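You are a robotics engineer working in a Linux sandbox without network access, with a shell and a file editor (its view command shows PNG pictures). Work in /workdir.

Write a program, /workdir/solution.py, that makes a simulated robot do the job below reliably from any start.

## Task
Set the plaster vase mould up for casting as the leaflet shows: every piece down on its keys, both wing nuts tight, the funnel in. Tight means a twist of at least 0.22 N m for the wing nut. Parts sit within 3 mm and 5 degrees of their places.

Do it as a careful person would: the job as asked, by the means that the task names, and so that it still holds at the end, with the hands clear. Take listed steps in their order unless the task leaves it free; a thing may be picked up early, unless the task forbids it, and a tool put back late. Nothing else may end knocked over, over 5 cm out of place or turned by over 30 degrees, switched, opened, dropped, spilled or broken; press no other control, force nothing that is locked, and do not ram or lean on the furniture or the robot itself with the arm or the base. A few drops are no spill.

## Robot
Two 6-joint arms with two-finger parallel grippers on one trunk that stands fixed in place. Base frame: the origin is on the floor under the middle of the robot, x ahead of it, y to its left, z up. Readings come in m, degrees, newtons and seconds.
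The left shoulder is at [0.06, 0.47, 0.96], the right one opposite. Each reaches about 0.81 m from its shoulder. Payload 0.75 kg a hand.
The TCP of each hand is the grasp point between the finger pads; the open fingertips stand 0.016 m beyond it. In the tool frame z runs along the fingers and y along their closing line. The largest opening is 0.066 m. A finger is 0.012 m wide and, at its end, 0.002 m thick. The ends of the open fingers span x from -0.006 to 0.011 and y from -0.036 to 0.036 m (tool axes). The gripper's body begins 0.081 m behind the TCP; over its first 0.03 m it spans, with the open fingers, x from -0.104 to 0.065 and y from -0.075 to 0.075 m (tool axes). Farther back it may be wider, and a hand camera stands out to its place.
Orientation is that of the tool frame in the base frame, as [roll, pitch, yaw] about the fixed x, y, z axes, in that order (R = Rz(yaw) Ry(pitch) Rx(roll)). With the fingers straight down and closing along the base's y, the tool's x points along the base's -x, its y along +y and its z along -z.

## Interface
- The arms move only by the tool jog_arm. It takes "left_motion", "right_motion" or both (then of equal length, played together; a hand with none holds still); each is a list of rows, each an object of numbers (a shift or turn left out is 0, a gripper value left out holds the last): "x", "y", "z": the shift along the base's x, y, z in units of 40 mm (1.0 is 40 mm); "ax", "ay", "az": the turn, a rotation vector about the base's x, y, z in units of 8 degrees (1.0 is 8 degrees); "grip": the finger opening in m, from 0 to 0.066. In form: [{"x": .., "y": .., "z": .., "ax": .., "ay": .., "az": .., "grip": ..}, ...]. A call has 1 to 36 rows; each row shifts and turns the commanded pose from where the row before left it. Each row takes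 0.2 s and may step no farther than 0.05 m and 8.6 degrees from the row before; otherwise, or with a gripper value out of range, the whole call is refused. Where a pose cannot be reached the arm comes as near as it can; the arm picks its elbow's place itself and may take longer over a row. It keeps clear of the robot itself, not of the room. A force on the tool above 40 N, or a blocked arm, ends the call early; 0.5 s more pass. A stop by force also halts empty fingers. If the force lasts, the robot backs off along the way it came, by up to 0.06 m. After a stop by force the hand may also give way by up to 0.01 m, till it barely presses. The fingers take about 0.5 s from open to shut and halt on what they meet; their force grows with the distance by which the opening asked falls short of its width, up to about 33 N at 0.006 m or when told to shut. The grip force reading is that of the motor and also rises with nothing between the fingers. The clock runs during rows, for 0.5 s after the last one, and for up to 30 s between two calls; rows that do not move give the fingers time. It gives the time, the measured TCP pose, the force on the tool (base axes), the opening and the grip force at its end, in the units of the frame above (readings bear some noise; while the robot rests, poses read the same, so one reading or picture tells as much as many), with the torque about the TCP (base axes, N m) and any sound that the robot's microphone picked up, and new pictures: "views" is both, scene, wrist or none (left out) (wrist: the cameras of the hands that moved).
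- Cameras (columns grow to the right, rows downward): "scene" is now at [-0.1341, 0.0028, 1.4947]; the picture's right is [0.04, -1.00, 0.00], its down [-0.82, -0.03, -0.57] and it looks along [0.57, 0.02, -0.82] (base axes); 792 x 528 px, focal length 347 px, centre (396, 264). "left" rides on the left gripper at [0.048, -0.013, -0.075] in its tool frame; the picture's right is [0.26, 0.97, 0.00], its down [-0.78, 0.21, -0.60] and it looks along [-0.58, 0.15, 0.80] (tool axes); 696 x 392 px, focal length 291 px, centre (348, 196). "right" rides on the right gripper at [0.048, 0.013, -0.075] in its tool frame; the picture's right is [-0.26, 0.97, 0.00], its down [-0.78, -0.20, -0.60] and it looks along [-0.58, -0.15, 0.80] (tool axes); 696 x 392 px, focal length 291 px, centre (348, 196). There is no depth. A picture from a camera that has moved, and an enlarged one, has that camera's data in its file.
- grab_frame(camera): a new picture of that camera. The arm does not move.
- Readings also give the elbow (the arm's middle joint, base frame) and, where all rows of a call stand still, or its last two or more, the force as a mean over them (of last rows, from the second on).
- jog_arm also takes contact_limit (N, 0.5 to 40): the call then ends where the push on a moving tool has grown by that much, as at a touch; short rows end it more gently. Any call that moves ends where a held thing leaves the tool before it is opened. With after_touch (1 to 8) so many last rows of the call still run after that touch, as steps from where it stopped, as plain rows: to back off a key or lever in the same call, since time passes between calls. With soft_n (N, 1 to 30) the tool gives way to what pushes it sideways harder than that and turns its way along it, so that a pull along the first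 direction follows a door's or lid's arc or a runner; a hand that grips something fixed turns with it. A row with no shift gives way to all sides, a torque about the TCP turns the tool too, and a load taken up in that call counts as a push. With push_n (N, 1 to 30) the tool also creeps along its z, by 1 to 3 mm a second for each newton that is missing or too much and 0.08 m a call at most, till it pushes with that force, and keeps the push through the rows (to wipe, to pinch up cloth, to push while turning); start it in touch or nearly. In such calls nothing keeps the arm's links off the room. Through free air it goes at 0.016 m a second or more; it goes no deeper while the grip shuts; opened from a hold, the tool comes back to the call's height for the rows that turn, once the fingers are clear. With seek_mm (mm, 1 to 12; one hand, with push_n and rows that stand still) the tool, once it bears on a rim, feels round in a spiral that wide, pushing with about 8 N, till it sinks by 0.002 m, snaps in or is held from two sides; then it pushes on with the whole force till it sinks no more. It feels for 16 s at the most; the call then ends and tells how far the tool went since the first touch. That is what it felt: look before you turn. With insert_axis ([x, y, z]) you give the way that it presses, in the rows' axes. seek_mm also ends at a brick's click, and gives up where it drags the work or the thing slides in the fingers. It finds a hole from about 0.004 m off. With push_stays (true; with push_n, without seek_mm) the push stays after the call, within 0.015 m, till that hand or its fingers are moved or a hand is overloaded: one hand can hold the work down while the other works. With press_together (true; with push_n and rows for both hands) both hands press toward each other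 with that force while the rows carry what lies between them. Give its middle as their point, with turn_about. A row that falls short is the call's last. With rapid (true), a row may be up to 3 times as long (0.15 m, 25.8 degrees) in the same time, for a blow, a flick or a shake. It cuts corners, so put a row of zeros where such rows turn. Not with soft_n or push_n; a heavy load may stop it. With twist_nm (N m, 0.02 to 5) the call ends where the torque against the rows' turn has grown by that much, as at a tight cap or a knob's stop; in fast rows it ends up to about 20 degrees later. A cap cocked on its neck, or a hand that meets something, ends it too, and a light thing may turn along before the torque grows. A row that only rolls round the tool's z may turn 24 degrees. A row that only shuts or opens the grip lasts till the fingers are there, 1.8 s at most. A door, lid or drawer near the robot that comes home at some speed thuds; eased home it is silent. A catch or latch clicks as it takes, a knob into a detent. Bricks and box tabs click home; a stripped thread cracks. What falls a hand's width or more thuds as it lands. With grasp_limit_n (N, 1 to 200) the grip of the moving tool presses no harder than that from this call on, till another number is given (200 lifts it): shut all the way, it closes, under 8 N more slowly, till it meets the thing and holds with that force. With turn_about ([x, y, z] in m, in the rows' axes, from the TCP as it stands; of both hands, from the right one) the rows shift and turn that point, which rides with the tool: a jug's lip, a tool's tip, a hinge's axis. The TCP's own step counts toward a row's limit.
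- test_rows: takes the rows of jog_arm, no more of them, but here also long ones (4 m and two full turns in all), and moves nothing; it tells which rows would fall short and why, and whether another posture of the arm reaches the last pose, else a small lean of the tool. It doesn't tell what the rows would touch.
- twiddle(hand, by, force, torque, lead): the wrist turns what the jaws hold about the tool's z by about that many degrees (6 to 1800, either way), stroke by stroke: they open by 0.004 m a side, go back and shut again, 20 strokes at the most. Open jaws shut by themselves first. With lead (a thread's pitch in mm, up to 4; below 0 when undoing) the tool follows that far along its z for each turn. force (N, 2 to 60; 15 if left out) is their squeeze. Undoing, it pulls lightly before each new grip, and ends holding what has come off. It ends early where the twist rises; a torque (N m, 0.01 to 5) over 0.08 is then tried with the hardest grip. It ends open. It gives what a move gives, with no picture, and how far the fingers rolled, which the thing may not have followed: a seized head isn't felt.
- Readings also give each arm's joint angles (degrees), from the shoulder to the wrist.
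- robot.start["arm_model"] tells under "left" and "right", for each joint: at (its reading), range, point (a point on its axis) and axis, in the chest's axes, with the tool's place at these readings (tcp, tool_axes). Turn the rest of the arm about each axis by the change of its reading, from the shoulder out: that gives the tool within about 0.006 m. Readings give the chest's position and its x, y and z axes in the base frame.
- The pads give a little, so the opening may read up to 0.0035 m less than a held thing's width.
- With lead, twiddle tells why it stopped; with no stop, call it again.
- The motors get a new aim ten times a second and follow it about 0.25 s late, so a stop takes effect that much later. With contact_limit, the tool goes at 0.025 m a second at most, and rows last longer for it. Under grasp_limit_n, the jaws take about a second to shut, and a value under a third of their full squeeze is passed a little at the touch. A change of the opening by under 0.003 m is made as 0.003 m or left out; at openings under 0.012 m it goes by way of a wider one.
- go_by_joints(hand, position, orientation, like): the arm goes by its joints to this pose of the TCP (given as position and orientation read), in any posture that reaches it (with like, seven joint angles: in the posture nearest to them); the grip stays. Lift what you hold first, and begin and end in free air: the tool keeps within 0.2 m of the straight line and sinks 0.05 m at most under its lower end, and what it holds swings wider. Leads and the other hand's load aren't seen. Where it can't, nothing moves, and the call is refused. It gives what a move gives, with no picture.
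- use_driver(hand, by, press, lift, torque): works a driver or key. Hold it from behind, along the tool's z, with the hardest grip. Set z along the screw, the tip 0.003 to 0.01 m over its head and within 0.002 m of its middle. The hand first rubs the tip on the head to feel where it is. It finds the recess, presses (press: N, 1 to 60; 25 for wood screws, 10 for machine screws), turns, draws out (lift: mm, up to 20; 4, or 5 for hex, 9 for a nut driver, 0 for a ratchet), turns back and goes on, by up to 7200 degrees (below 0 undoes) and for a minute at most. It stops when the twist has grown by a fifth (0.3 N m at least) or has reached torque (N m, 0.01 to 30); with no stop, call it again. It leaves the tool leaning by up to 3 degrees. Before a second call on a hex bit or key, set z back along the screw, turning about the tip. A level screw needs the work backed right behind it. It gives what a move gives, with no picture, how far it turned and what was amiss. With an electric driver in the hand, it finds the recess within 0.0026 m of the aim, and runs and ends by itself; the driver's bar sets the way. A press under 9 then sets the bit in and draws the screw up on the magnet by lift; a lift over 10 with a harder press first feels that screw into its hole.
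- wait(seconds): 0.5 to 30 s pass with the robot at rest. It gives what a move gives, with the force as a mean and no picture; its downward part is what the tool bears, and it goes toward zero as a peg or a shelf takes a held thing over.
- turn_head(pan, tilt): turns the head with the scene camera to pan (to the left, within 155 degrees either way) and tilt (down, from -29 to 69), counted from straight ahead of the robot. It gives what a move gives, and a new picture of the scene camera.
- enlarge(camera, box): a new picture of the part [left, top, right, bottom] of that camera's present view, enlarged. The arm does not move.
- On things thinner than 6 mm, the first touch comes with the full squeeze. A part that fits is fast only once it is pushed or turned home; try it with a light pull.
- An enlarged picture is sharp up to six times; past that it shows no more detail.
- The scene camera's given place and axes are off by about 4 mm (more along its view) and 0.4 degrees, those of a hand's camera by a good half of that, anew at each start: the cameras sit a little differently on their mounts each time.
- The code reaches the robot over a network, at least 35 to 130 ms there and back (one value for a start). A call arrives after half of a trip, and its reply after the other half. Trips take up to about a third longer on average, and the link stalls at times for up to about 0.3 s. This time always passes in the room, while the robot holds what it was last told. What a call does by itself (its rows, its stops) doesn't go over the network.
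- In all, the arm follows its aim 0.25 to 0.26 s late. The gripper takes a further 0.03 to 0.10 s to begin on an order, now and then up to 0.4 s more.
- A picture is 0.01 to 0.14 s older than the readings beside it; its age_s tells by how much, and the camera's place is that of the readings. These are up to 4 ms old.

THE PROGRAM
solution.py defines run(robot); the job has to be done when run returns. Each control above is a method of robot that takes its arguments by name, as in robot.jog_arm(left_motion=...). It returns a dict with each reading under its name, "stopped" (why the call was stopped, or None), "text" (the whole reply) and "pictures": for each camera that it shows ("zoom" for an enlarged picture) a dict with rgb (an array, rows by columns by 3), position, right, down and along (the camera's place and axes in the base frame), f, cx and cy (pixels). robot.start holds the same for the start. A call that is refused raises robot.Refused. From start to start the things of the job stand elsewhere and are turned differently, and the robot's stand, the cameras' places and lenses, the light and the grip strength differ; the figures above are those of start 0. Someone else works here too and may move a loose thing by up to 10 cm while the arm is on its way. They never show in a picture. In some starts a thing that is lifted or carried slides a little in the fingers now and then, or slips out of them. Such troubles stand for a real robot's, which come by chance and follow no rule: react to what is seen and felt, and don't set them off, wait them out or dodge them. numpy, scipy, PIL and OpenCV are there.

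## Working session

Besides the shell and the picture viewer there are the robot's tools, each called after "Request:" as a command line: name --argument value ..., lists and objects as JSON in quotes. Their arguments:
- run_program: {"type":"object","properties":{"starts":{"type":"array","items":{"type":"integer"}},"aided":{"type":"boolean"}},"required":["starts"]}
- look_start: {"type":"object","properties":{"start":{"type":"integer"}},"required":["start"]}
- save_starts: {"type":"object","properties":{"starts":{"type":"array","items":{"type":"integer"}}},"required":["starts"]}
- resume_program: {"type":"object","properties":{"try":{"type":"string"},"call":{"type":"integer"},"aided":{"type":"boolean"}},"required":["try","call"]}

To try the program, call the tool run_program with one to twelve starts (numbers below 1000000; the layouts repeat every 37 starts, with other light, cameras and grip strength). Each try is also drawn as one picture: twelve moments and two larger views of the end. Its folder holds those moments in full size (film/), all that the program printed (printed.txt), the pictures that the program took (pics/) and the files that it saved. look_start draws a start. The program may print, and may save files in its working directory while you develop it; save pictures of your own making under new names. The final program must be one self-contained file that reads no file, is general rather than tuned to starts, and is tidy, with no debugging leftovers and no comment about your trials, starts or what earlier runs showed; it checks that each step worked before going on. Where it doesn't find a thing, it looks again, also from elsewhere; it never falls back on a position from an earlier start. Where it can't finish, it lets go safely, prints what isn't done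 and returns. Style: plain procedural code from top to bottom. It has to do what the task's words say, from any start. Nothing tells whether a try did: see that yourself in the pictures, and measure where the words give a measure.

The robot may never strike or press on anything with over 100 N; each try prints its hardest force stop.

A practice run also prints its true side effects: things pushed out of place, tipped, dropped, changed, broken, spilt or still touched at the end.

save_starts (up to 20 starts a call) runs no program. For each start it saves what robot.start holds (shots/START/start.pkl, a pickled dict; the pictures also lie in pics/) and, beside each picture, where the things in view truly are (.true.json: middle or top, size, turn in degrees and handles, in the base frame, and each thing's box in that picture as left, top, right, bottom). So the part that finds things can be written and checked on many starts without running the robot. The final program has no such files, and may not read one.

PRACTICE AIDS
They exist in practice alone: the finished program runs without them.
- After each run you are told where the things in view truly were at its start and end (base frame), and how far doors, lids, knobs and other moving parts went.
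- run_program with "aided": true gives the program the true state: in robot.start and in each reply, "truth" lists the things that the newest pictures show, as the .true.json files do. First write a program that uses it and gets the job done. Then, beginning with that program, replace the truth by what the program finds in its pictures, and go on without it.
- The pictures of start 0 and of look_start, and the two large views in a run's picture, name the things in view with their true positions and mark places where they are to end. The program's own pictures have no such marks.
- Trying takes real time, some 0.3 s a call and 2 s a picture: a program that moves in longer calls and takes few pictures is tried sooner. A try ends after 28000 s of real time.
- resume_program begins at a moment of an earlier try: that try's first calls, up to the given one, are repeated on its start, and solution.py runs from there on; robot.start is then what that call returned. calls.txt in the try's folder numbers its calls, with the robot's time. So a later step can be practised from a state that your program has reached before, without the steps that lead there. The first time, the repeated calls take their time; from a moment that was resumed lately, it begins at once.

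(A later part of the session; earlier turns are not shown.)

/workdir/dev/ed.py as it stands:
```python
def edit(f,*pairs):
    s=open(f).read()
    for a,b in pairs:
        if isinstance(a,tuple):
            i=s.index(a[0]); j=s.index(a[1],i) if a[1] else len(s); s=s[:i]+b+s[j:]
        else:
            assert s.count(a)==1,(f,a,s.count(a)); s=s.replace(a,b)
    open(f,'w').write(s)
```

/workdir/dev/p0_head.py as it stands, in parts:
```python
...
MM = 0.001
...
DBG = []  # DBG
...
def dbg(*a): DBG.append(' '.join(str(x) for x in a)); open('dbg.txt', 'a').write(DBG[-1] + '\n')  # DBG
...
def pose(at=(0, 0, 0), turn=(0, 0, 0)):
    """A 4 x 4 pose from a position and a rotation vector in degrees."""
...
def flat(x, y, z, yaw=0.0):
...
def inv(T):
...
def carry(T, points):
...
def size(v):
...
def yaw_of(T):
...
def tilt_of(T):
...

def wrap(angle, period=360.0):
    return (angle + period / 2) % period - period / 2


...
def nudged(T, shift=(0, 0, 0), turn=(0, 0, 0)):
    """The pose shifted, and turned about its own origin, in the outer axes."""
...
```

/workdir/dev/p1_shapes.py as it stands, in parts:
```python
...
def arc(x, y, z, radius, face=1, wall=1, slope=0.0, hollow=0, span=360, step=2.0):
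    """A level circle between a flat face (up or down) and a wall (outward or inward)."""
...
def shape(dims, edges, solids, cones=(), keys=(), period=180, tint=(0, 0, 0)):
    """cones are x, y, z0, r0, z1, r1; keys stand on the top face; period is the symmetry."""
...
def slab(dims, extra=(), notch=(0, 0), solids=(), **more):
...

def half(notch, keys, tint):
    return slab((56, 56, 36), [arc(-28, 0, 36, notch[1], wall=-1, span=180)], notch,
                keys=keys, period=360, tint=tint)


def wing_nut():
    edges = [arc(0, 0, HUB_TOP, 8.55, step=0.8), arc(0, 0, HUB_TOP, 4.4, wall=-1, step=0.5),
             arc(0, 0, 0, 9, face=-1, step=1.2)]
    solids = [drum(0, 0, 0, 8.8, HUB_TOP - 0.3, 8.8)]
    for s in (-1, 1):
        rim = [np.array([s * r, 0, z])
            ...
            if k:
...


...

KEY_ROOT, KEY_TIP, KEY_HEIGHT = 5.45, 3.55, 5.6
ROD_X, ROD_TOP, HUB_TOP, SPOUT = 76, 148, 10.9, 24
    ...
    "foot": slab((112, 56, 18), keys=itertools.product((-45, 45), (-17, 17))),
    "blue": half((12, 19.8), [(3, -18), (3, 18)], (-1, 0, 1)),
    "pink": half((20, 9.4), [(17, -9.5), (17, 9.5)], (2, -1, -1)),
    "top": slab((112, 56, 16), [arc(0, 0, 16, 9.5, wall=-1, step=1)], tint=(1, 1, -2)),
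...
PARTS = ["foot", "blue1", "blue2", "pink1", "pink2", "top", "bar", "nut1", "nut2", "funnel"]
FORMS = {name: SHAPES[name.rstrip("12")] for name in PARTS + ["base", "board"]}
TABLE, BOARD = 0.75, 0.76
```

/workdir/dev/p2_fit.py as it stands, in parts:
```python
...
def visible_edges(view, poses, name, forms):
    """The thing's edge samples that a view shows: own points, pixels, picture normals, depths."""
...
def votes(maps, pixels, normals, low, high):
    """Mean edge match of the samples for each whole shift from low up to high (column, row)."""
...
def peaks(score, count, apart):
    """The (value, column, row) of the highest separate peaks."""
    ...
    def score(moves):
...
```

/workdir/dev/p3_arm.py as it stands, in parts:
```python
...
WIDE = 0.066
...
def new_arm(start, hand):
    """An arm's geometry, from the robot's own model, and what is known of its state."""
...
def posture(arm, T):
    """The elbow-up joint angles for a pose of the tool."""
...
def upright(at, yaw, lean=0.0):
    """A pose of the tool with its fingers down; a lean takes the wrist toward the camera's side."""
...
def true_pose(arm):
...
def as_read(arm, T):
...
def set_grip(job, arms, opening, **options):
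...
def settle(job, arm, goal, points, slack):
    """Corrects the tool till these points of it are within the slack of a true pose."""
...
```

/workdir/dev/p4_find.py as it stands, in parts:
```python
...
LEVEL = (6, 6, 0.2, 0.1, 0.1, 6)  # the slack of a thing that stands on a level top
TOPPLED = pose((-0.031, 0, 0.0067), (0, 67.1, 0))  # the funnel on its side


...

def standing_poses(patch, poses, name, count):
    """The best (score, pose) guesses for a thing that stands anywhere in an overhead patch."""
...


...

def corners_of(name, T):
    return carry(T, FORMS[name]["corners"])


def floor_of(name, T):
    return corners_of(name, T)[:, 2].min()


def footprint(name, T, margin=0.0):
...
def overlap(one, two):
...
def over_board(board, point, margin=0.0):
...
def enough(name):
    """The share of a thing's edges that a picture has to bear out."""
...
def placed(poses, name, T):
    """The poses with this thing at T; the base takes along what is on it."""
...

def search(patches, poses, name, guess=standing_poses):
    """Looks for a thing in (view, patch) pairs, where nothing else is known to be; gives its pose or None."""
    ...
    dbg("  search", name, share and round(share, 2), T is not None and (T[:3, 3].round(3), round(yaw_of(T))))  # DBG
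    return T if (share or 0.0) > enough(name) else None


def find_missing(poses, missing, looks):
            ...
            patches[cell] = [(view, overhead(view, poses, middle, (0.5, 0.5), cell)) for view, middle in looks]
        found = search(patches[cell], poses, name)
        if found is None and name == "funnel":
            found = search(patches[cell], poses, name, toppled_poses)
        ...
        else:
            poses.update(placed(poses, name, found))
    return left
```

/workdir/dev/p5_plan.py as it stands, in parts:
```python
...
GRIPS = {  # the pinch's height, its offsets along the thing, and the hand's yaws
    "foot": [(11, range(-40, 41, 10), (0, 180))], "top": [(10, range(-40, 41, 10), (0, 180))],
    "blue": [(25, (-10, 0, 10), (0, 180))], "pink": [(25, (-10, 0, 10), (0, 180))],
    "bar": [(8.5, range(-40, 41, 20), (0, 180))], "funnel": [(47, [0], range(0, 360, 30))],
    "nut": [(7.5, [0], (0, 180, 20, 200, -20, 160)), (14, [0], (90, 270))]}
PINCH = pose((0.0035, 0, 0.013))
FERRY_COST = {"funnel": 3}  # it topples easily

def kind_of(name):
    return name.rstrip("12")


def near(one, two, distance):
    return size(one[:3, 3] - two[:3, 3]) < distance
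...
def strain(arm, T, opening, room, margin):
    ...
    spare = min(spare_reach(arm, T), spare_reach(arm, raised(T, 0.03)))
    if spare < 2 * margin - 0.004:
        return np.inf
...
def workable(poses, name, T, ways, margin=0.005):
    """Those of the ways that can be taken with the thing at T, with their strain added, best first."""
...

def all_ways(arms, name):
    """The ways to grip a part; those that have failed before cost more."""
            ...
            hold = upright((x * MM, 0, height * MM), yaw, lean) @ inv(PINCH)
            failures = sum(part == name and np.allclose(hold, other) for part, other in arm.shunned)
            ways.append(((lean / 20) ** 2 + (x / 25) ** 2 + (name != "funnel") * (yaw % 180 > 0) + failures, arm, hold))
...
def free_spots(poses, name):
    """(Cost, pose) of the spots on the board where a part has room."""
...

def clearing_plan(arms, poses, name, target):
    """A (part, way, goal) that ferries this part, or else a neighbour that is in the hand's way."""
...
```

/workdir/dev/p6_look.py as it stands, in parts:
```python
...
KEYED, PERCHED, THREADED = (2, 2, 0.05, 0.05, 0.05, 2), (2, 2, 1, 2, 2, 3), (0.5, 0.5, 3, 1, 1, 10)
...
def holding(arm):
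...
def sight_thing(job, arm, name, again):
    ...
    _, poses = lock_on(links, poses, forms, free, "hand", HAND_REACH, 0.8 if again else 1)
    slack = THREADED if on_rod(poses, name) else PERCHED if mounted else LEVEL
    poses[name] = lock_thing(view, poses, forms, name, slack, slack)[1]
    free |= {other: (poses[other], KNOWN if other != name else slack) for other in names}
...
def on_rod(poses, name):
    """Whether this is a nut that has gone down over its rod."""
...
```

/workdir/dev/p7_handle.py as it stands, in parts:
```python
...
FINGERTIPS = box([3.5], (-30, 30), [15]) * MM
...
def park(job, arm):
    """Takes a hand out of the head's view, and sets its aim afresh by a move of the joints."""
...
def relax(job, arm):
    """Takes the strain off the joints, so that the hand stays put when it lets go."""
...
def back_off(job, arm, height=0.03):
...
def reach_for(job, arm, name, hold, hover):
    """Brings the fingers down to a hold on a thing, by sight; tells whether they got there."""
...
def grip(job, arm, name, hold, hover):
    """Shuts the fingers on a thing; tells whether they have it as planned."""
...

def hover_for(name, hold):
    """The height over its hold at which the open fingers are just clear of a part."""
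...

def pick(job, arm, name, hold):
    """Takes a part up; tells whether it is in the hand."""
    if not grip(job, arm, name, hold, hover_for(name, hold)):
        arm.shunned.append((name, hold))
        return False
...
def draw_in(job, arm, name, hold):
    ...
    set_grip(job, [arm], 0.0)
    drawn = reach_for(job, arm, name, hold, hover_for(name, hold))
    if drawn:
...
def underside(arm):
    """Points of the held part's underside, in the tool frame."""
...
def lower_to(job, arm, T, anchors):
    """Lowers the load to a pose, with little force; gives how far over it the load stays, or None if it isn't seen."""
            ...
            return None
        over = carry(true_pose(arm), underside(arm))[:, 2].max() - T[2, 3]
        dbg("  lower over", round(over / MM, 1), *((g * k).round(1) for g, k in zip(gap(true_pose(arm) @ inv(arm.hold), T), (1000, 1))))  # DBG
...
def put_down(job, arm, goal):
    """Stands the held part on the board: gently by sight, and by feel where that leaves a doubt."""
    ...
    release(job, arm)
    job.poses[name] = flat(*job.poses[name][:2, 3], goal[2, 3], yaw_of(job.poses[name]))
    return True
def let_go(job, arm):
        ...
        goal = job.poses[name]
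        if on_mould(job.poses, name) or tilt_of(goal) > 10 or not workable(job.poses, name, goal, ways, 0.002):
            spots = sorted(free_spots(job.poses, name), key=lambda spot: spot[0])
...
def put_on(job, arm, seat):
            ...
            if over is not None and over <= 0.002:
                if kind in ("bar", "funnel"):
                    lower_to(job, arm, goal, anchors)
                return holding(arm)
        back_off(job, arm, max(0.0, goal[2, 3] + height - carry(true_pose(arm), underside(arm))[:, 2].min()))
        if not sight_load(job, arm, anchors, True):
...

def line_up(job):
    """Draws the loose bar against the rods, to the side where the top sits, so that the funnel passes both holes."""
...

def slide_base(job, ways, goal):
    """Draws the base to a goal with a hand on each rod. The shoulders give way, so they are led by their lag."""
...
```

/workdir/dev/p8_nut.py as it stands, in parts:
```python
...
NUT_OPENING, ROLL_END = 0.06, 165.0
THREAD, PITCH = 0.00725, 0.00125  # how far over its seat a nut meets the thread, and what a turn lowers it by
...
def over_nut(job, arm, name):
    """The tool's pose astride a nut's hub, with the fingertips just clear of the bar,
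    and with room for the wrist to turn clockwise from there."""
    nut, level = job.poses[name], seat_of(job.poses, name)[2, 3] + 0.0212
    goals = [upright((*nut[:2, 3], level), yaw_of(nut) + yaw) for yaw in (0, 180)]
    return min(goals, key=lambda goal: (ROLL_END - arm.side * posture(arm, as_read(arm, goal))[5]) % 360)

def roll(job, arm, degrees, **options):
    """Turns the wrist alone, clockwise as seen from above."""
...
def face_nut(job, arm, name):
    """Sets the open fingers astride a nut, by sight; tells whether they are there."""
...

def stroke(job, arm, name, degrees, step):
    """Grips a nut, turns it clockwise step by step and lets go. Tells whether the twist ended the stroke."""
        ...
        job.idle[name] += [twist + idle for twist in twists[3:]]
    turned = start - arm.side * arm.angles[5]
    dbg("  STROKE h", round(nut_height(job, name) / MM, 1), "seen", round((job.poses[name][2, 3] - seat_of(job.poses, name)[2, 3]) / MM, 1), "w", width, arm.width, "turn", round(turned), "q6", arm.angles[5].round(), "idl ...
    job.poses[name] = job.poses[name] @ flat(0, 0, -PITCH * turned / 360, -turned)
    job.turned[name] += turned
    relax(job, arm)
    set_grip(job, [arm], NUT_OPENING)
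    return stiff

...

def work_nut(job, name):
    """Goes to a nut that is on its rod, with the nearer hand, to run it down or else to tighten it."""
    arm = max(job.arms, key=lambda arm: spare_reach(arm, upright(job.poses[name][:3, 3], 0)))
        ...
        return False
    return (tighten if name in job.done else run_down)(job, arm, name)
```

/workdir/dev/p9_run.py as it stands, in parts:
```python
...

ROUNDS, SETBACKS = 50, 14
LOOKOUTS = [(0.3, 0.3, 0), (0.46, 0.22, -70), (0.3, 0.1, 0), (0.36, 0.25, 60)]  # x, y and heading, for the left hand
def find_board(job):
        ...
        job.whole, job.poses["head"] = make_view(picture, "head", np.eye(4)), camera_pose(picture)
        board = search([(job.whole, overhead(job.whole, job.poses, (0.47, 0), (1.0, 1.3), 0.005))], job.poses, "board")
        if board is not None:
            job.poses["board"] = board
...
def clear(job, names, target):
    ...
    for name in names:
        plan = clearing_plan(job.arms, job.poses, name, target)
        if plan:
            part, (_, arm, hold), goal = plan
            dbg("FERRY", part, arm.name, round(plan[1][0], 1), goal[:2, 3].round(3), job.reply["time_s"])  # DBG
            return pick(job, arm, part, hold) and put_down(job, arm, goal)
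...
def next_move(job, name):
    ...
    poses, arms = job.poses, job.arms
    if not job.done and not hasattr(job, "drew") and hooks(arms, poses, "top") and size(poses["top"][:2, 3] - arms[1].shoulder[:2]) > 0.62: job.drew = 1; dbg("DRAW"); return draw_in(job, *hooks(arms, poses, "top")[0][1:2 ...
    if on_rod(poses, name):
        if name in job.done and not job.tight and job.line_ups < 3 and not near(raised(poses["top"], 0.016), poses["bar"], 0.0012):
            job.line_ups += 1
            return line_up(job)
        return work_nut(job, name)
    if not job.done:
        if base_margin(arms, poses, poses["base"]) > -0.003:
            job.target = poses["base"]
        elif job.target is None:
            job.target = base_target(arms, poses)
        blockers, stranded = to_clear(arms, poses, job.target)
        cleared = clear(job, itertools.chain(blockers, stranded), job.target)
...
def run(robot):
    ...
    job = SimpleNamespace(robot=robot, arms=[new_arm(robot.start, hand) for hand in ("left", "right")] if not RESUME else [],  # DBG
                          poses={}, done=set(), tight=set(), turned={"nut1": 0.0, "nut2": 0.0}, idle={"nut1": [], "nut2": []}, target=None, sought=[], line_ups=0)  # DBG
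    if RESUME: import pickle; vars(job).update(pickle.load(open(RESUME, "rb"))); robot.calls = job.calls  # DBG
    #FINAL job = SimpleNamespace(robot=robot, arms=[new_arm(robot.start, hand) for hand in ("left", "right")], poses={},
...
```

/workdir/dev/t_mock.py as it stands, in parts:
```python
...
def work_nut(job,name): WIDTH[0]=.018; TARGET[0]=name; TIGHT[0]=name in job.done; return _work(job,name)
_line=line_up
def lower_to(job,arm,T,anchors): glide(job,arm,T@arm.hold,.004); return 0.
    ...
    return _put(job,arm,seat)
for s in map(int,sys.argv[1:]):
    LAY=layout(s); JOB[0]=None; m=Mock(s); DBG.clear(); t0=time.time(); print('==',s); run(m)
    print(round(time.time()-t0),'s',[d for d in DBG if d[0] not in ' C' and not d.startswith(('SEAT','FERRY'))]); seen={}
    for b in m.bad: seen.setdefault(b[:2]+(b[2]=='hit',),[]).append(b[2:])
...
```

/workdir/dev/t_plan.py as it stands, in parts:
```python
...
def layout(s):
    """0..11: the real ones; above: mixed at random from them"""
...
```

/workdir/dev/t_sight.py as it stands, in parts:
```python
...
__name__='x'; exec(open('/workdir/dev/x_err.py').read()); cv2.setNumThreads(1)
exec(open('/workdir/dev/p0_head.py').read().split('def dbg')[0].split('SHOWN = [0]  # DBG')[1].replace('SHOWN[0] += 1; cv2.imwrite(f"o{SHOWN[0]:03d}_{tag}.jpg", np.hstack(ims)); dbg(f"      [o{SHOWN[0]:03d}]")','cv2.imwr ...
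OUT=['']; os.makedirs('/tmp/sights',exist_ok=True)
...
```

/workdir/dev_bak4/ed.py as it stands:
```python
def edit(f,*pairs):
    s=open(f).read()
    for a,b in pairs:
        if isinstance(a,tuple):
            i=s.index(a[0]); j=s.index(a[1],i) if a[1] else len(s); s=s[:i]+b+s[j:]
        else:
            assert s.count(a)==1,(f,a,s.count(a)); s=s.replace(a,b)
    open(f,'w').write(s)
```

View /tmp/a.png

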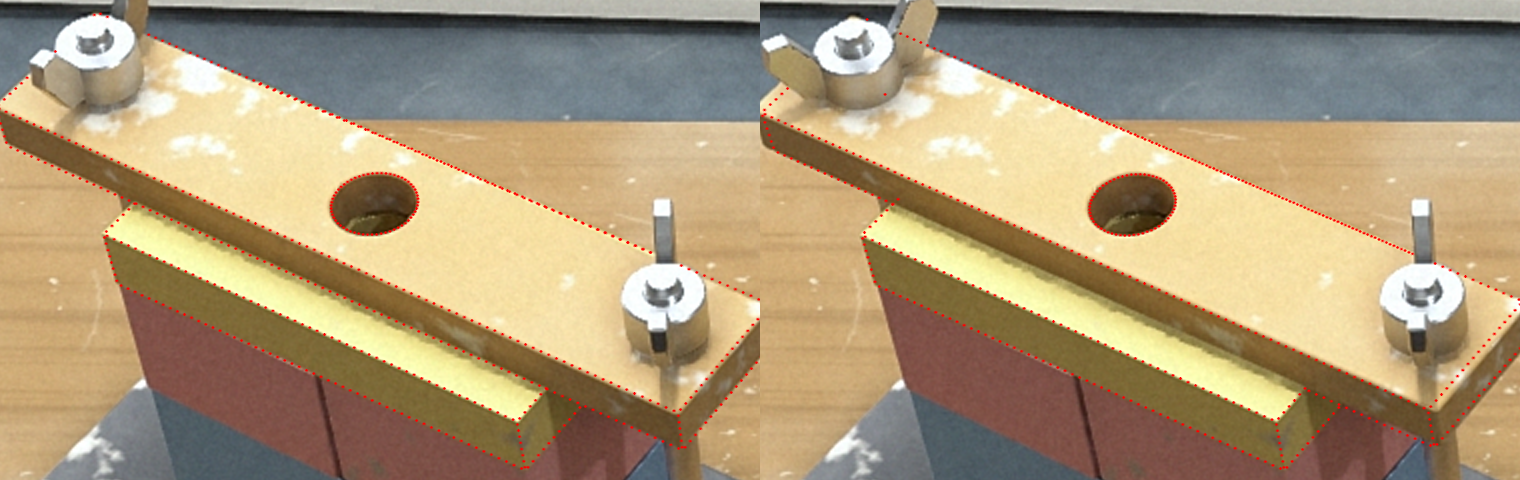

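```bash
cd /workdir/dev
cat > /tmp/e.py <<'E'
from ed import edit
edit('p1_shapes.py',
(('def half(','def wing_nut'),'''def half(notch, keys, sockets, tint):
    holes = [arc(-28, 0, 36, notch[1], wall=-1, span=180), arc(-28, 0, 0, notch[0], face=-1, wall=-1, span=180)]
    holes += [arc(x, y, 0, SOCKET, face=-1, wall=-1) for x, y in sockets]
    return slab((56, 56, 36), holes, notch, keys=keys, period=360, tint=tint)


'''),
('KEY_ROOT, KEY_TIP, KEY_HEIGHT = 5.45, 3.55, 5.6','KEY_ROOT, KEY_TIP, KEY_HEIGHT, SOCKET = 5.45, 3.55, 5.6, 6.2'),
('half((12, 19.8), [(3, -18), (3, 18)], (-1, 0, 1))','half((12, 19.8), [(3, -18), (3, 18)], [(17, -17), (17, 17)], (-1, 0, 1))'),
('half((20, 9.4), [(17, -9.5), (17, 9.5)], (2, -1, -1))','half((20, 9.4), [(17, -9.5), (17, 9.5)], [(3, -18), (3, 18)], (2, -1, -1))'),
)
edit('p0_head.py',
('def wrap(angle','''def toppled(T):
    return tilt_of(T) > 45


def wrap(angle'''))
edit('p4_find.py',
('TOPPLED = pose((-0.031, 0, 0.0067), (0, 67.1, 0))  # the funnel on its side\n',
'''SIDES = [(0, 90, 0), (0, -90, 0), (90, 0, 0), (-90, 0, 0)]
FALLS = {"funnel": [(0, 67.1, 0)], "blue": SIDES + [(0, 180, 0)], "pink": SIDES + [(0, 172.5, 0)]}
UPRIGHT = np.eye(4)


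def kind_of(name):
    return name.rstrip("12")


def lying(name):
    """The poses in which a part that has fallen over may lie at the origin."""
    rests = []
    for turn in FALLS.get(kind_of(name), []):
        points = carry(pose(turn=turn), FORMS[name]["skin"])
        rests.append(pose(-np.r_[(points.min(axis=0) + points.max(axis=0))[:2] / 2, points[:, 2].min()], turn))
    return rests
'''),
(('def standing_poses','def corners_of'),'''def guesses_by_edges(patch, poses, name, rest, count):
    """The best (score, pose) guesses for a thing that rests in a given way anywhere in an overhead patch."""
    form, (rows, columns) = FORMS[name], patch["rgb"].shape[:2]
    floor, level = TABLE if name == "board" else BOARD, np.abs(rest[2, :3]) @ form["dims"]
    maps = np.array([cv2.GaussianBlur(m, (0, 0), 1.0) for m in patch["maps"]])
    step = np.degrees(3 * patch["cell"] / (form["dims"][0] / 2))
    yaws = np.linspace(0, form["period"], int(form["period"] / step) + 2)[:-1]
    low, high, scores = (-(columns // 2), -(rows // 2)), (columns // 2, rows // 2), []
    for yaw in yaws:
        trial = {patch["rig"]: poses[patch["rig"]], name: flat(*patch["middle"], floor, yaw) @ rest}
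        own, pixels, normals, _ = visible_edges(patch, trial, name, FORMS)
        high_up = np.flatnonzero(np.abs(carry(rest, own)[:, 2] - level) < 0.021)
        few = high_up[np.linspace(0, len(high_up) - 1, min(len(high_up), 90)).astype(int)]
        scores.append(votes(maps, pixels[few], normals[few], low, high))
    height = (poses[patch["rig"]] @ patch["mount"])[2, 3] - floor - level
    return [(value, flat(*(patch["middle"] - (np.array([v, u]) + low[::-1]) * height / patch["f"]), floor,
                         yaws[np.argmax([score[v, u] for score in scores])] + flip) @ rest)
            for value, u, v in peaks(np.max(scores, axis=0), count, 5) for flip in (0, 180)[:1 + toppled(rest)]]


def guesses_by_tint(patch, poses, name, rest, count):
    """(Score, pose) guesses for a thing that rests in a given way where an overhead patch has most of its tint."""
    tint = cv2.GaussianBlur(patch["rgb"] @ np.float32(FORMS[name]["tint"]), (0, 0), 0.015 / patch["cell"])
    eye = (poses[patch["rig"]] @ patch["mount"])[:3, 3]
    return [(value, flat(*eye[:2] - ((u, v) - patch["centre"])[::-1] * (eye[2] - BOARD - level) / patch["f"], BOARD, yaw)
             @ rest) for value, u, v in peaks(tint, 3, int(0.05 / patch["cell"]))
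            for level in (0.02, 0.026, 0.032) for yaw in np.arange(0, 360, 1080 / count)]


'''),
('    return corners_of(name, T)[:, 2].min()','    return carry(T, FORMS[name]["skin"])[:, 2].min()'),
(('def search(patches','    taken = '),'''def search(patches, poses, name, rest=UPRIGHT):
    """Looks in (view, patch) pairs for a thing that rests in a given way, where nothing else is known to be.
    Gives the best share of its edges that is borne out, and the pose."""
    guess, count = guesses_by_edges, 16 if kind_of(name) == "nut" else 6
    if name == "funnel" and toppled(rest):
        guess, count = guesses_by_tint, 72
    guesses = [(value, T, view) for view, patch in patches for value, T in guess(patch, poses, name, rest, count)]
'''),
('    return T if (share or 0.0) > enough(name) else None','    return share or 0.0, T'),
(('        found = search(patches[cell], poses, name)\n','    return left'),'''        share, T = search(patches[cell], poses, name)
        if share < enough(name) + 0.13:
            fallen = [search(patches[cell], poses, name, rest) for rest in lying(name)]
            share, T = max([(share, T)] + fallen, key=lambda found: found[0] + 0.05 * (found[1] is T))
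        if share > enough(name):
            poses.update(placed(poses, name, T))
        else:
            left.append(name)
'''),
)
edit('p5_plan.py',
('''def kind_of(name):
    return name.rstrip("12")


''',''),
('PINCH = pose(','''FALLEN_GRIPS = {"blue": [(18, [0], (0, 180)), (18, (-22, 22), (90, 270))], "funnel": [(47, [0], (0, 180))]}
FALLEN_GRIPS["pink"] = FALLEN_GRIPS["blue"]
PINCH = pose('''),
('    if spare < 2 * margin - 0.004:','    if spare < 2 * margin - 0.004 or T[2, 2] > 30 * (0.005 - margin) - 0.55:'),
(('def all_ways','            failures'),'''def all_ways(arms, name, fallen=False):
    """The ways to grip a part, if it has fallen over from all round; those that have failed before cost more."""
    grips, leans = (FALLEN_GRIPS, range(-180, 180, 10)) if fallen else (GRIPS, range(-40, 41, 10))
    ways = []
    for height, offsets, yaws in grips[kind_of(name)]:
        for x, yaw, lean, arm in itertools.product(offsets, yaws, leans, arms):
            hold = flat(0, 0, height * MM, yaw) @ upright((x * MM, 0, 0), 0, lean) @ inv(PINCH)
'''),
('def clearing_plan(','''def righting_plan(arms, poses, name):
    """A (part, way, goal) that stands a fallen part on a free spot, or else lays it so that it can be stood up next."""
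    ways = all_ways(arms, name, True)
    firsts, lasts = workable(poses, name, poses[name], ways), [way for way in ways if way[2][2, 2] < -0.6]
    spots = sorted(free_spots(poses, name), key=lambda spot: spot[0])
    for rest in [UPRIGHT] + lying(name):
        fitting, plans = [way for way in firsts if (rest @ way[2])[2, 2] < -0.55], []
        for _, spot in spots[:1200] if fitting else []:
            onward = workable(poses, name, spot @ rest, fitting)
            then = onward and (onward if rest is UPRIGHT else workable(poses, name, spot @ rest, lasts))
            if then:
                plans.append((onward[0][0] + then[0][0], name, onward[0], spot @ rest))
            if len(plans) == 24:
                break
        if plans:
            return min(plans, key=lambda plan: plan[0])[1:]
    return None


def clearing_plan('''),
)
edit('p6_look.py',
('    slack = THREADED if on_rod(poses, name) else PERCHED if mounted else LEVEL\n',
 '    slack = THREADED if on_rod(poses, name) else KEYED if name in job.done else PERCHED if mounted else LEVEL\n'),
)
edit('p7_handle.py',
(('def hover_for','def pick'),'''def hover_for(poses, name, hold):
    """The height over its hold at which the open fingers are just clear of a part."""
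    return corners_of(name, poses[name])[:, 2].max() - (poses[name] @ hold @ PINCH)[2, 3] + 0.013


'''),
('grip(job, arm, name, hold, hover_for(name, hold)):\n        arm.shunned','grip(job, arm, name, hold, hover_for(job.poses, name, hold)):\n        arm.shunned'),
('reach_for(job, arm, name, hold, hover_for(name, hold))','reach_for(job, arm, name, hold, hover_for(job.poses, name, hold))'),
('over = carry(true_pose(arm), underside(arm))[:, 2].max() - T[2, 3]','over = carry(true_pose(arm) - T @ arm.hold, underside(arm))[:, 2].max()'),
('job.poses[name] = flat(*job.poses[name][:2, 3], goal[2, 3], yaw_of(job.poses[name]))','job.poses[name] = nudged(goal, (job.poses[name] - goal)[:3, 3] * (1, 1, 0))'),
(' or tilt_of(goal) > 10 or ',' or '),
('''                if kind in ("bar", "funnel"):
                    lower_to(job, arm, goal, anchors)
                return holding(arm)
''','''                if kind in ("bar", "funnel"):
                    over = lower_to(job, arm, goal, anchors)
                return holding(arm) and (kind != "funnel" or over is None or over < 0.006)
'''),
(('def line_up','def slide_base'),'''def top_shift(job):
    """The shift that brings the top's hole under the bar's, as that will lie under tight nuts: they turn it
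    against both rods. Lengthwise the bar rides along with the top, for as far as its play goes."""
    top, bar = (carry(inv(job.poses["base"]), job.poses[name][:3, 3]) for name in ("top", "bar"))
    lengthwise = np.clip(2 * bar[0] - top[0], min(bar[0], -MM), max(bar[0], MM))
    miss = size((bar[0] - top[0], job.bar_rest - top[1]))
    return miss, job.poses["base"][:3, :2] @ (lengthwise - top[0], job.bar_rest - top[1])


def line_up(job, arm, hold):
    """Shifts the top on its keys, under the loose bar, so that the funnel will pass both holes."""
    shift = top_shift(job)[1]
    dbg("LINE UP", arm.name, (shift / MM).round(1), job.reply["time_s"])  # DBG
    if not grip(job, arm, "top", hold, hover_for(job.poses, "top", hold)):
        return False
    across = job.poses["top"][:3, 1]
    pushed = across * (across @ ((true_pose(arm) - job.poses["top"] @ hold) @ PINCH)[:3, 3])
    dbg("  pushed", (pushed / MM).round(1))  # DBG
    settle(job, arm, nudged(true_pose(arm), shift - pushed), FINGERTIPS, 0.0006)
    relax(job, arm)
    set_grip(job, [arm], WIDE)
    return back_off(job, arm)


'''),
)
edit('p8_nut.py',
('''    and with room for the wrist to turn clockwise from there."""''','''    and with room for the wrist to turn from there: clockwise, or the other way for a tight nut."""'''),
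('''    return min(goals, key=lambda goal: (ROLL_END - arm.side * posture(arm, as_read(arm, goal))[5]) % 360)''',
'''    sense = -arm.side if name in job.tight else arm.side
    return min(goals, key=lambda goal: (ROLL_END - sense * posture(arm, as_read(arm, goal))[5]) % 360)'''),
('def stroke(job','''def leave_nut(job, arm, name, start):
    """Counts how far the wrist has turned a nut clockwise from a starting angle, and lets go of it."""
    turned = start - arm.side * arm.angles[5]
    job.poses[name] = job.poses[name] @ flat(0, 0, -PITCH * turned / 360, -turned)
    job.turned[name] += turned
    relax(job, arm)
    set_grip(job, [arm], NUT_OPENING)


def stroke(job'''),
('''    turned = start - arm.side * arm.angles[5]
    dbg(''','''    turned = start - arm.side * arm.angles[5]  # DBG
    dbg('''),
('''    job.poses[name] = job.poses[name] @ flat(0, 0, -PITCH * turned / 360, -turned)
    job.turned[name] += turned
    relax(job, arm)
    set_grip(job, [arm], NUT_OPENING)
    return stiff''','''    leave_nut(job, arm, name, start)
    return stiff'''),
('def work_nut','''def slacken(job, arm, name):
    """Undoes a tight nut by about half a turn, and takes the hand away."""
    if not face_nut(job, arm, name):
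        return False
    job.tight.remove(name)
    set_grip(job, [arm], 0.0, grasp_limit_n=200)
    start = arm.side * arm.angles[5]
    undone = roll(job, arm, -min(180, ROLL_END - start))
    dbg("  SLACKEN", name, round(start), round(arm.side * arm.angles[5]), arm.width)  # DBG
    leave_nut(job, arm, name, start)
    back_off(job, arm)
    park(job, arm)
    return undone


def work_nut'''),
('with the nearer hand, to run it down or else to tighten it.','with the nearer hand, to run it down, to tighten it or to slacken it.'),
('(tighten if name in job.done else run_down)','(slacken if name in job.tight else tighten if name in job.done else run_down)'),
)
edit('p9_run.py',
('''        board = search([''','''        share, board = search(['''),
('        if board is not None:','        if share > enough("board"):'),
('''        plan = clearing_plan(job.arms, job.poses, name, target)
''','''        plan = (toppled(job.poses[name]) and righting_plan(job.arms, job.poses, name)
                or clearing_plan(job.arms, job.poses, name, target))
'''),
('goal[:2, 3].round(3), job.reply','goal[:2, 3].round(3), goal[2, :3].round(1), job.reply'),
(('    if not job.done and not hasattr(job, "drew")','    if not job.done:\n        if base_margin'),'''    if on_rod(poses, name):
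        if name in job.done and not job.tight and job.line_ups < 3 and top_shift(job)[0] > 0.0011:
            for _, arm, hold in workable(poses, "top", poses["top"], all_ways(arms, "top"))[:1]:
                job.line_ups += 1
                return line_up(job, arm, hold)
        return work_nut(job, name)
    if name == "funnel" and job.redone < 2 and size((poses["top"] - poses["bar"])[:2, 3]) > HOLES_APART:
        dbg("REDO", ((poses["top"] - poses["bar"])[:2, 3] / MM).round(1), job.reply["time_s"])  # DBG
        job.redone, job.line_ups, job.bar_rest = job.redone + 1, 0, carry(inv(poses["base"]), poses["bar"][:3, 3])[1]
        return work_nut(job, "nut1") and work_nut(job, "nut2")
'''),
('ROUNDS, SETBACKS = 50, 14','ROUNDS, SETBACKS = 60, 14\nHOLES_APART = 0.0016  # farther apart than this, the holes of top and bar may jam the funnel'),
('sought=[], line_ups=0)  # DBG','sought=[], line_ups=0, redone=0, bar_rest=0.0)  # DBG'),
('sought=[], line_ups=0)\n','sought=[], line_ups=0, redone=0, bar_rest=0.0)\n'),
)
E
python3 /tmp/e.py 2>&1 || (cp /tmp/e.py ./_e.py; python3 _e.py; rm _e.py); python3 build.py; grep -n "standing_poses\|toppled_poses\|TOPPLED" *.py | cut -c1-100
```

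```text
Traceback (most recent call last):
  File "/tmp/e.py", line 1, in <module>
    from ed import edit
ModuleNotFoundError: No module named 'ed'
2045 lines
```

```bash
cd /workdir/dev; cat > x_top.py <<'E'


_next_move=next_move
def topple(job,name,rest,rng):
    poses=job.poses; firsts=workable(poses,name,poses[name],all_ways(job.arms,name,True))
    fitting=[w for w in firsts if (rest@w[2])[2,2]<-0.55]
    for _,spot in sorted(free_spots(poses,name),key=lambda s:s[0]+.03*rng.random()) if fitting else []:
        for _,arm,hold in workable(poses,name,spot@rest,fitting)[:1]:
            dbg("TOPPLE",name,arm.name,(spot@rest)[:3,3].round(3),(spot@rest)[:3,:3].round(1).tolist(),job.reply["time_s"])
            return pick(job,arm,name,hold) and put_down(job,arm,spot@rest)
    dbg("TOPPLE none",name); return None
def next_move(job,name):
    global STOP
    if not hasattr(job,"exp"):
        job.rng=np.random.default_rng(int(abs(sum(job.robot.start["left_position"]))*1e4)); job.exp=[]; job.tries=0
        for part in ("blue%d"%job.rng.integers(1,3),"pink%d"%job.rng.integers(1,3)):
            k=job.rng.integers(5)
            job.exp+=[(part,k)] if k<4 else [(part,job.rng.integers(4)),(part,4)]
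    while job.exp:
        part,k=job.exp[0]; job.tries+=1
        ok=topple(job,part,lying(part)[k],job.rng) if part in job.poses and job.tries<8 else None
        if ok is False: return False
        job.exp.pop(0)
        if ok:
            dbg("TOPPLED",part,k)
            if not hasattr(job.robot.robot,'bad'): del job.poses[part]
            return True
    if not any(toppled(T) for n,T in job.poses.items() if n in PARTS): STOP=name; return True
    return _next_move(job,name)
STOP="top"
E
sed -i 's/^_line=line_up$/if os.environ.get("X"): exec(open("\/workdir\/dev\/"+os.environ["X"]).read())/' t_mock.py
sed -i 's/^    LAY=layout(s); JOB/    STOP=STOP0; LAY=layout(s); JOB/; s/^for s in map(int,sys.argv\[1:\]):/STOP0=STOP\nfor s in map(int,sys.argv[1:]):/' t_mock.py
sed -i "s/and not d.startswith(('SEAT','FERRY'))\]/and (os.environ.get('X') or not d.startswith(('SEAT','FERRY')))]/; s/\[d for d in DBG/[d[:75] if not d.startswith('TOPPLE ') else d[:12] for d in DBG/" t_mock.py
(timeout 550 python3 t_mock.py 1 10 > /tmp/m1.txt 2>&1 &  X=x_top.py timeout 550 python3 t_mock.py 0 1 2 3 4 5 6 7 > /tmp/m2.txt 2>&1; wait); cat /tmp/m1.txt /tmp/m2.txt | sed -E 's/ +/ /g' | cut -c1-700
```

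```text
== 1
The mould is set up.
setbacks 0 rounds 19 t 996
37 s ['SLIDE [0.4 0.04] -90 (array([0.4 , 0.04]), -90) 72', 'LINE UP left [-1.5 -0. 0. ] 825', 'LINE UP left [-1.5 -0. 0. ] 851', 'LINE UP left [-1.5 -0. 0. ] 877']
== 10
The mould is set up.
setbacks 0 rounds 19 t 979
38 s ['SLIDE [0.43 0.02] -90 (array([0.43, 0.02]), -90) 75', 'LINE UP left [-1.5 -0. 0. ] 813', 'LINE UP left [-1.5 -0. 0. ] 839', 'LINE UP left [-1.5 -0. 0. ] 866']
== 0
Not done: foot, blue1, blue2, pink1, pink2, top, bar, nut1, nut2, funnel.
setbacks 0 rounds 6 t 262
23 s ['TOPPLE blue2', 'TOPPLED blue2 2', 'TOPPLE pink1', 'TOPPLED pink1 2', 'FERRY bar right 0.4 [ 0.49 -0.2 ] [0. 0. 1.] 125', 'FERRY blue2 left 6.1 [0.59 0.42] [0. 0. 1.] 171', 'FERRY pink1 left 6.0 [0.61 0.24] [0. 0. 1.] 215']
== 1
Not done: foot, blue1, blue2, pink1, pink2, top, bar, nut1, nut2, funnel.
setbacks 0 rounds 4 t 162
20 s ['TOPPLE none ', 'TOPPLE pink1', 'TOPPLED pink1 1', 'FERRY bar right 0.0 [ 0.366 -0.17 ] [0. 0. 1.] 78', 'FERRY pink1 left 7.9 [0.386 0.43 ] [0. 0. 1.] 118']
== 2
Not done: foot, blue1, blue2, pink1, pink2, top, bar, nut1, nut2, funnel.
setbacks 0 rounds 4 t 164
21 s ['TOPPLE blue2', 'TOPPLED blue2 2', 'TOPPLE none ', 'FERRY bar left 0.3 [0.43 0.44] [0. 0. 1.] 77', 'FERRY blue2 left 8.4 [0.59 0.42] [0. 0. 1.] 120']
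== 3
Not done: foot, blue1, blue2, pink1, pink2, top, bar, nut1, nut2, funnel.
setbacks 0 rounds 5 t 199
24 s ['TOPPLE none ', 'TOPPLE pink2', 'TOPPLED pink2 3', 'FERRY blue1 left 0.2 [0.445 0.179] [0. 0. 1.] 76', 'FERRY bar right 1.5 [ 0.385 -0.161] [0. 0. 1.] 113', 'FERRY pink2 left 6.4 [0.405 0.279] [0. 0. 1.] 158']
== 4
Not done: foot, blue1, blue2, pink1, pink2, top, bar, nut1, nut2, funnel.
setbacks 0 rounds 4 t 175
21 s ['TOPPLE blue1', 'TOPPLED blue1 1', 'TOPPLE none ', 'FERRY bar left 0.9 [0.45 0.44] [0. 0. 1.] 85', 'FERRY blue1 left 4.2 [0.41 0.06] [0. 0. 1.] 127']
== 5
Not done: foot, blue1, blue2, pink1, pink2, top, bar, nut1, nut2, funnel.
setbacks 0 rounds 3 t 132
22 s ['TOPPLE blue1', 'TOPPLED blue1 3', 'TOPPLE none ', 'FERRY blue1 left 7.0 [0.428 0.26 ] [0. 0. 1.] 83']
== 6
Not done: foot, blue1, blue2, pink1, pink2, top, bar, nut1, nut2, funnel.
setbacks 0 rounds 4 t 162
23 s ['TOPPLE blue2', 'TOPPLED blue2 2', 'TOPPLE none ', 'TOPPLE none ', 'FERRY nut2 left 0.0 [0.335 0.009] [0. 0. 1.] 76', 'FERRY blue2 left 6.9 [0.375 0.429] [0. 0. 1.] 116']
== 7
Not done: foot, blue1, blue2, pink1, pink2, top, bar, nut1, nut2, funnel.
setbacks 0 rounds 7 t 291
30 s ['TOPPLE none ', 'TOPPLE pink2', 'TOPPLED pink2 0', 'TOPPLE pink2', 'TOPPLED pink2 4', 'FERRY bar right 0.0 [ 0.335 -0.237] [0. 0. 1.] 120', 'FERRY pink1 left 2.3 [0.515 0.143] [0. 0. 1.] 160', 'FERRY pink2 left 44.9 [0.42 0.268] [-1. 0. 0.] 201', 'FERRY pink2 left 4.5 [0.435 0.263] [0. 0. 1.] 249']
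```

```bash
cd /workdir/dev; python3 - <<'E'
from ed import edit
edit('x_top.py',('''        if ok is False: return False
''','''        if ok is None and not toppled(job.poses.get(part,UPRIGHT)) and job.tries<8:
            for part,k in sorted(((p,j) for p in (part[:-1]+"1",part[:-1]+"2") for j in range(4)),key=lambda _:job.rng.random()):
                ok=topple(job,part,lying(part)[k],job.rng) if part in job.poses else None
                if ok is not None: job.exp=[(part,k)]+[(part if e[0][:-1]==part[:-1] else e[0],e[1]) for e in job.exp[1:]]; break
        if ok is False: return False
'''))
E
sed -n 1,22p t_plan.py | cut -c1-200; cat > t_right.py <<'E'
__name__='x'; exec(open('/workdir/dev/t_plan.py').read())
for s in map(int,sys.argv[1:]):
    rng=np.random.default_rng(s); arms=[new_arm(pickle.load(open(f'/workdir/shots/{s%12}/start.pkl','rb')),h) for h in('left','right')]
    P0=layout(s%12); out=[]
    for trial in range(5):
        P=dict(P0); name=rng.choice(PARTS[1:5]+['funnel']); k=rng.integers(len(lying(name))); t0=time.time()
        while True:
            T=flat(*(P[name][:2,3]+rng.normal(size=2)*.05),BOARD,rng.uniform(0,360))@lying(name)[k]
            if over_board(P['board'],T[:3,3],.02) and not any(overlap(footprint(name,T,.005),footprint(o,P[o])) for o in PARTS+['base'] if o!=name): break
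        P[name]=T; steps=[]
        for _ in range(5):
            if not toppled(P[name]): break
            plan=righting_plan(arms,P,name) or clearing_plan(arms,P,name,flat(.4,.03,BOARD,90))
            if not plan: steps.append('STUCK(%.2f)'%min(size(T[:2,3]-a.shoulder[:2]) for a in arms)); break
            P[plan[0]]=plan[2]; steps.append(plan[0][:3]+('^' if not toppled(plan[2]) else '_'))
        out.append(f'{name}/{k}:'+','.join(steps)+f'({time.time()-t0:.0f}s)')
    print(s,' '.join(out),flush=True)
E
(timeout 550 python3 t_right.py 0 1 2 3 4 5 > /tmp/m1.txt 2>&1 & timeout 550 python3 t_right.py 6 7 8 9 10 11 > /tmp/m2.txt 2>&1; wait); cat /tmp/m1.txt /tmp/m2.txt
```

```text
import os; os.environ['OMP_NUM_THREADS']='1'; os.environ['OPENBLAS_NUM_THREADS']='1'
exec(open('/workdir/dev/tools.py').read())
def desc(way):
    c,arm,h=way; return f"{arm.name[0]}{c:.0f}"
def layout(s):
    """0..11: the real ones; above: mixed at random from them"""
    if s<12: return start_truth(s)
    rng=np.random.default_rng(s); L=[start_truth(k) for k in range(12)]; rel=lambda k,n:inv(L[k]['board'])@L[k][n]
    B=flat(rng.uniform(.42,.495),rng.uniform(-.08,.115),TABLE,-90+rng.normal()*.7); P={'board':B}
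    for n in PARTS[1:5]: P[n]=B@rel(0,n)
    for n in ['base','foot','bar','top','funnel','nut1','nut2']:
        while True:
            T=B@rel(rng.integers(12),n); j=.02 if n=='base' else .03
            if n!='base' or rng.random()<.4: T=nudged(T,np.r_[rng.normal(size=2)*j,0],(0,0,rng.normal()*(40 if n in('base','bar') else 90)))
            if min(size(T[:2,3]-(.06,y)) for y in(.47,-.47))<.68 and over_board(B,T[:3,3],.0) and not any(overlap(footprint(n,T,.012),footprint(o,P[o])) for o in P if o!='board') and not overlap(footp
        P[n]=T
    return P
def simulate(s,P):
    st=pickle.load(open(f'/workdir/shots/{s%12}/start.pkl','rb')); arms=[new_arm(st,h) for h in('left','right')]
    P0=dict(P); log=[]; t0=time.time(); ok=True; job=SimpleNamespace(arms=arms,poses=P,done=set(),tight=set(),target=None,reply={'time_s':0},turned={},line_ups=0,idle={}); rng=np.random.default_rng(s)
    g=globals(); n=[0]
    def pick(job,arm,name,hold): arm.held,arm.hold=name,hold; log.append(f'{name}.{arm.name[0]}'); return True
0 funnel/0:fun^(0s) pink2/4:pin_,pin^(2s) pink2/2:pin_,pin^(2s) blue1/2:blu^(1s) pink1/2:pin_,pin^(2s)
1 pink1/2:pin_,pin^(2s) funnel/0:STUCK(0.69)(0s) pink2/0:pin^(1s) blue2/4:STUCK(0.52)(17s) blue2/2:blu_,blu^(2s)
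2 funnel/0:fun^(0s) blue2/1:STUCK(0.54)(1s) pink2/1:pin^(1s) blue1/1:blu_,blu^(2s) blue2/4:blu_,blu^(2s)
3 funnel/0:fun^(0s) blue1/1:blu_,blu^(2s) blue1/4:blu_,blu^(2s) pink1/3:pin_,pin^(2s) funnel/0:fun^(1s)
4 pink2/4:pin_,pin^(2s) pink1/3:pin_,pin^(2s) pink2/4:pin_,pin^(2s) funnel/0:fun^(1s) pink1/3:pin_,pin^(2s)
5 pink2/4:pin_,pin^(1s) blue1/3:blu^(1s) blue1/4:blu_,blu^(1s) pink2/3:pin^(1s) blue2/4:blu_,blu^(1s)
6 pink1/2:pin_,pin^(3s) funnel/0:fun^(0s) funnel/0:fun^(1s) funnel/0:fun^(0s) funnel/0:fun^(0s)
7 funnel/0:fun^(0s) pink2/0:pin^(1s) blue2/1:blu_,blu^(2s) blue2/4:blu_,blu^(2s) funnel/0:fun^(1s)
8 pink2/1:pin_,pin^(2s) funnel/0:fun^(0s) blue2/2:blu_,blu^(2s) pink1/4:pin_,pin^(2s) blue2/3:blu^(1s)
9 pink1/4:pin_,pin^(2s) pink2/2:pin^(1s) blue2/4:blu_,blu^(2s) pink1/2:STUCK(0.66)(0s) pink2/3:pin^(1s)
10 pink2/4:pin_,pin^(2s) pink1/4:STUCK(0.56)(7s) blue1/1:blu^(1s) blue1/4:blu_,blu^(1s) pink2/1:pin^(1s)
11 blue1/0:blu^(1s) pink1/0:pin^(1s) funnel/0:fun_,fun^(1s) blue1/0:blu^(1s) blue2/4:blu_,blu^(2s)
```

```bash
cd /workdir/dev; X=x_top.py timeout 550 python3 t_mock.py 1 6 | sed -E 's/ +/ /g' | cut -c1-500; cp ../solution.py ../solution_prev.py; python3 build.py x_top.py
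```

```text
== 1
Not done: foot, blue1, blue2, pink1, pink2, top, bar, nut1, nut2, funnel.
setbacks 0 rounds 6 t 268
24 s ['TOPPLE none ', 'TOPPLE blue1', 'TOPPLED blue1 3', 'TOPPLE pink1', 'TOPPLED pink1 1', 'FERRY bar right 0.0 [ 0.366 -0.17 ] [0. 0. 1.] 127', 'FERRY blue1 left 6.5 [0.386 0.39 ] [0. 0. 1.] 167', 'FERRY pink1 left 7.9 [0.386 0.01 ] [0. 0. 1.] 214']
== 6
Not done: top, bar, nut1, nut2, funnel.
setbacks 0 rounds 12 t 581
35 s ['TOPPLE blue2', 'TOPPLED blue2 2', 'TOPPLE none ', 'TOPPLE pink2', 'TOPPLED pink2 0', 'TOPPLE pink2', 'TOPPLED pink2 4', 'FERRY nut2 left 0.0 [0.335 0.009] [0. 0. 1.] 170', 'FERRY blue2 left 6.9 [0.515 0.449] [0. 0. 1.] 209', 'FERRY pink2 left 37.3 [0.43 0.394] [-1. 0. 0.] 256', 'SLIDE [0.43 0.12] -110 (array([0.43, 0.12]), -110) 303', 'SEAT foot left 3.3 361', 'SEAT blue1 left 1.3 403', 'SEAT blue2 left 0.3 445', 'SEAT pink1 left 0.3 487', 'SEAT pink2 left 8.2 532']
2079 lines
```

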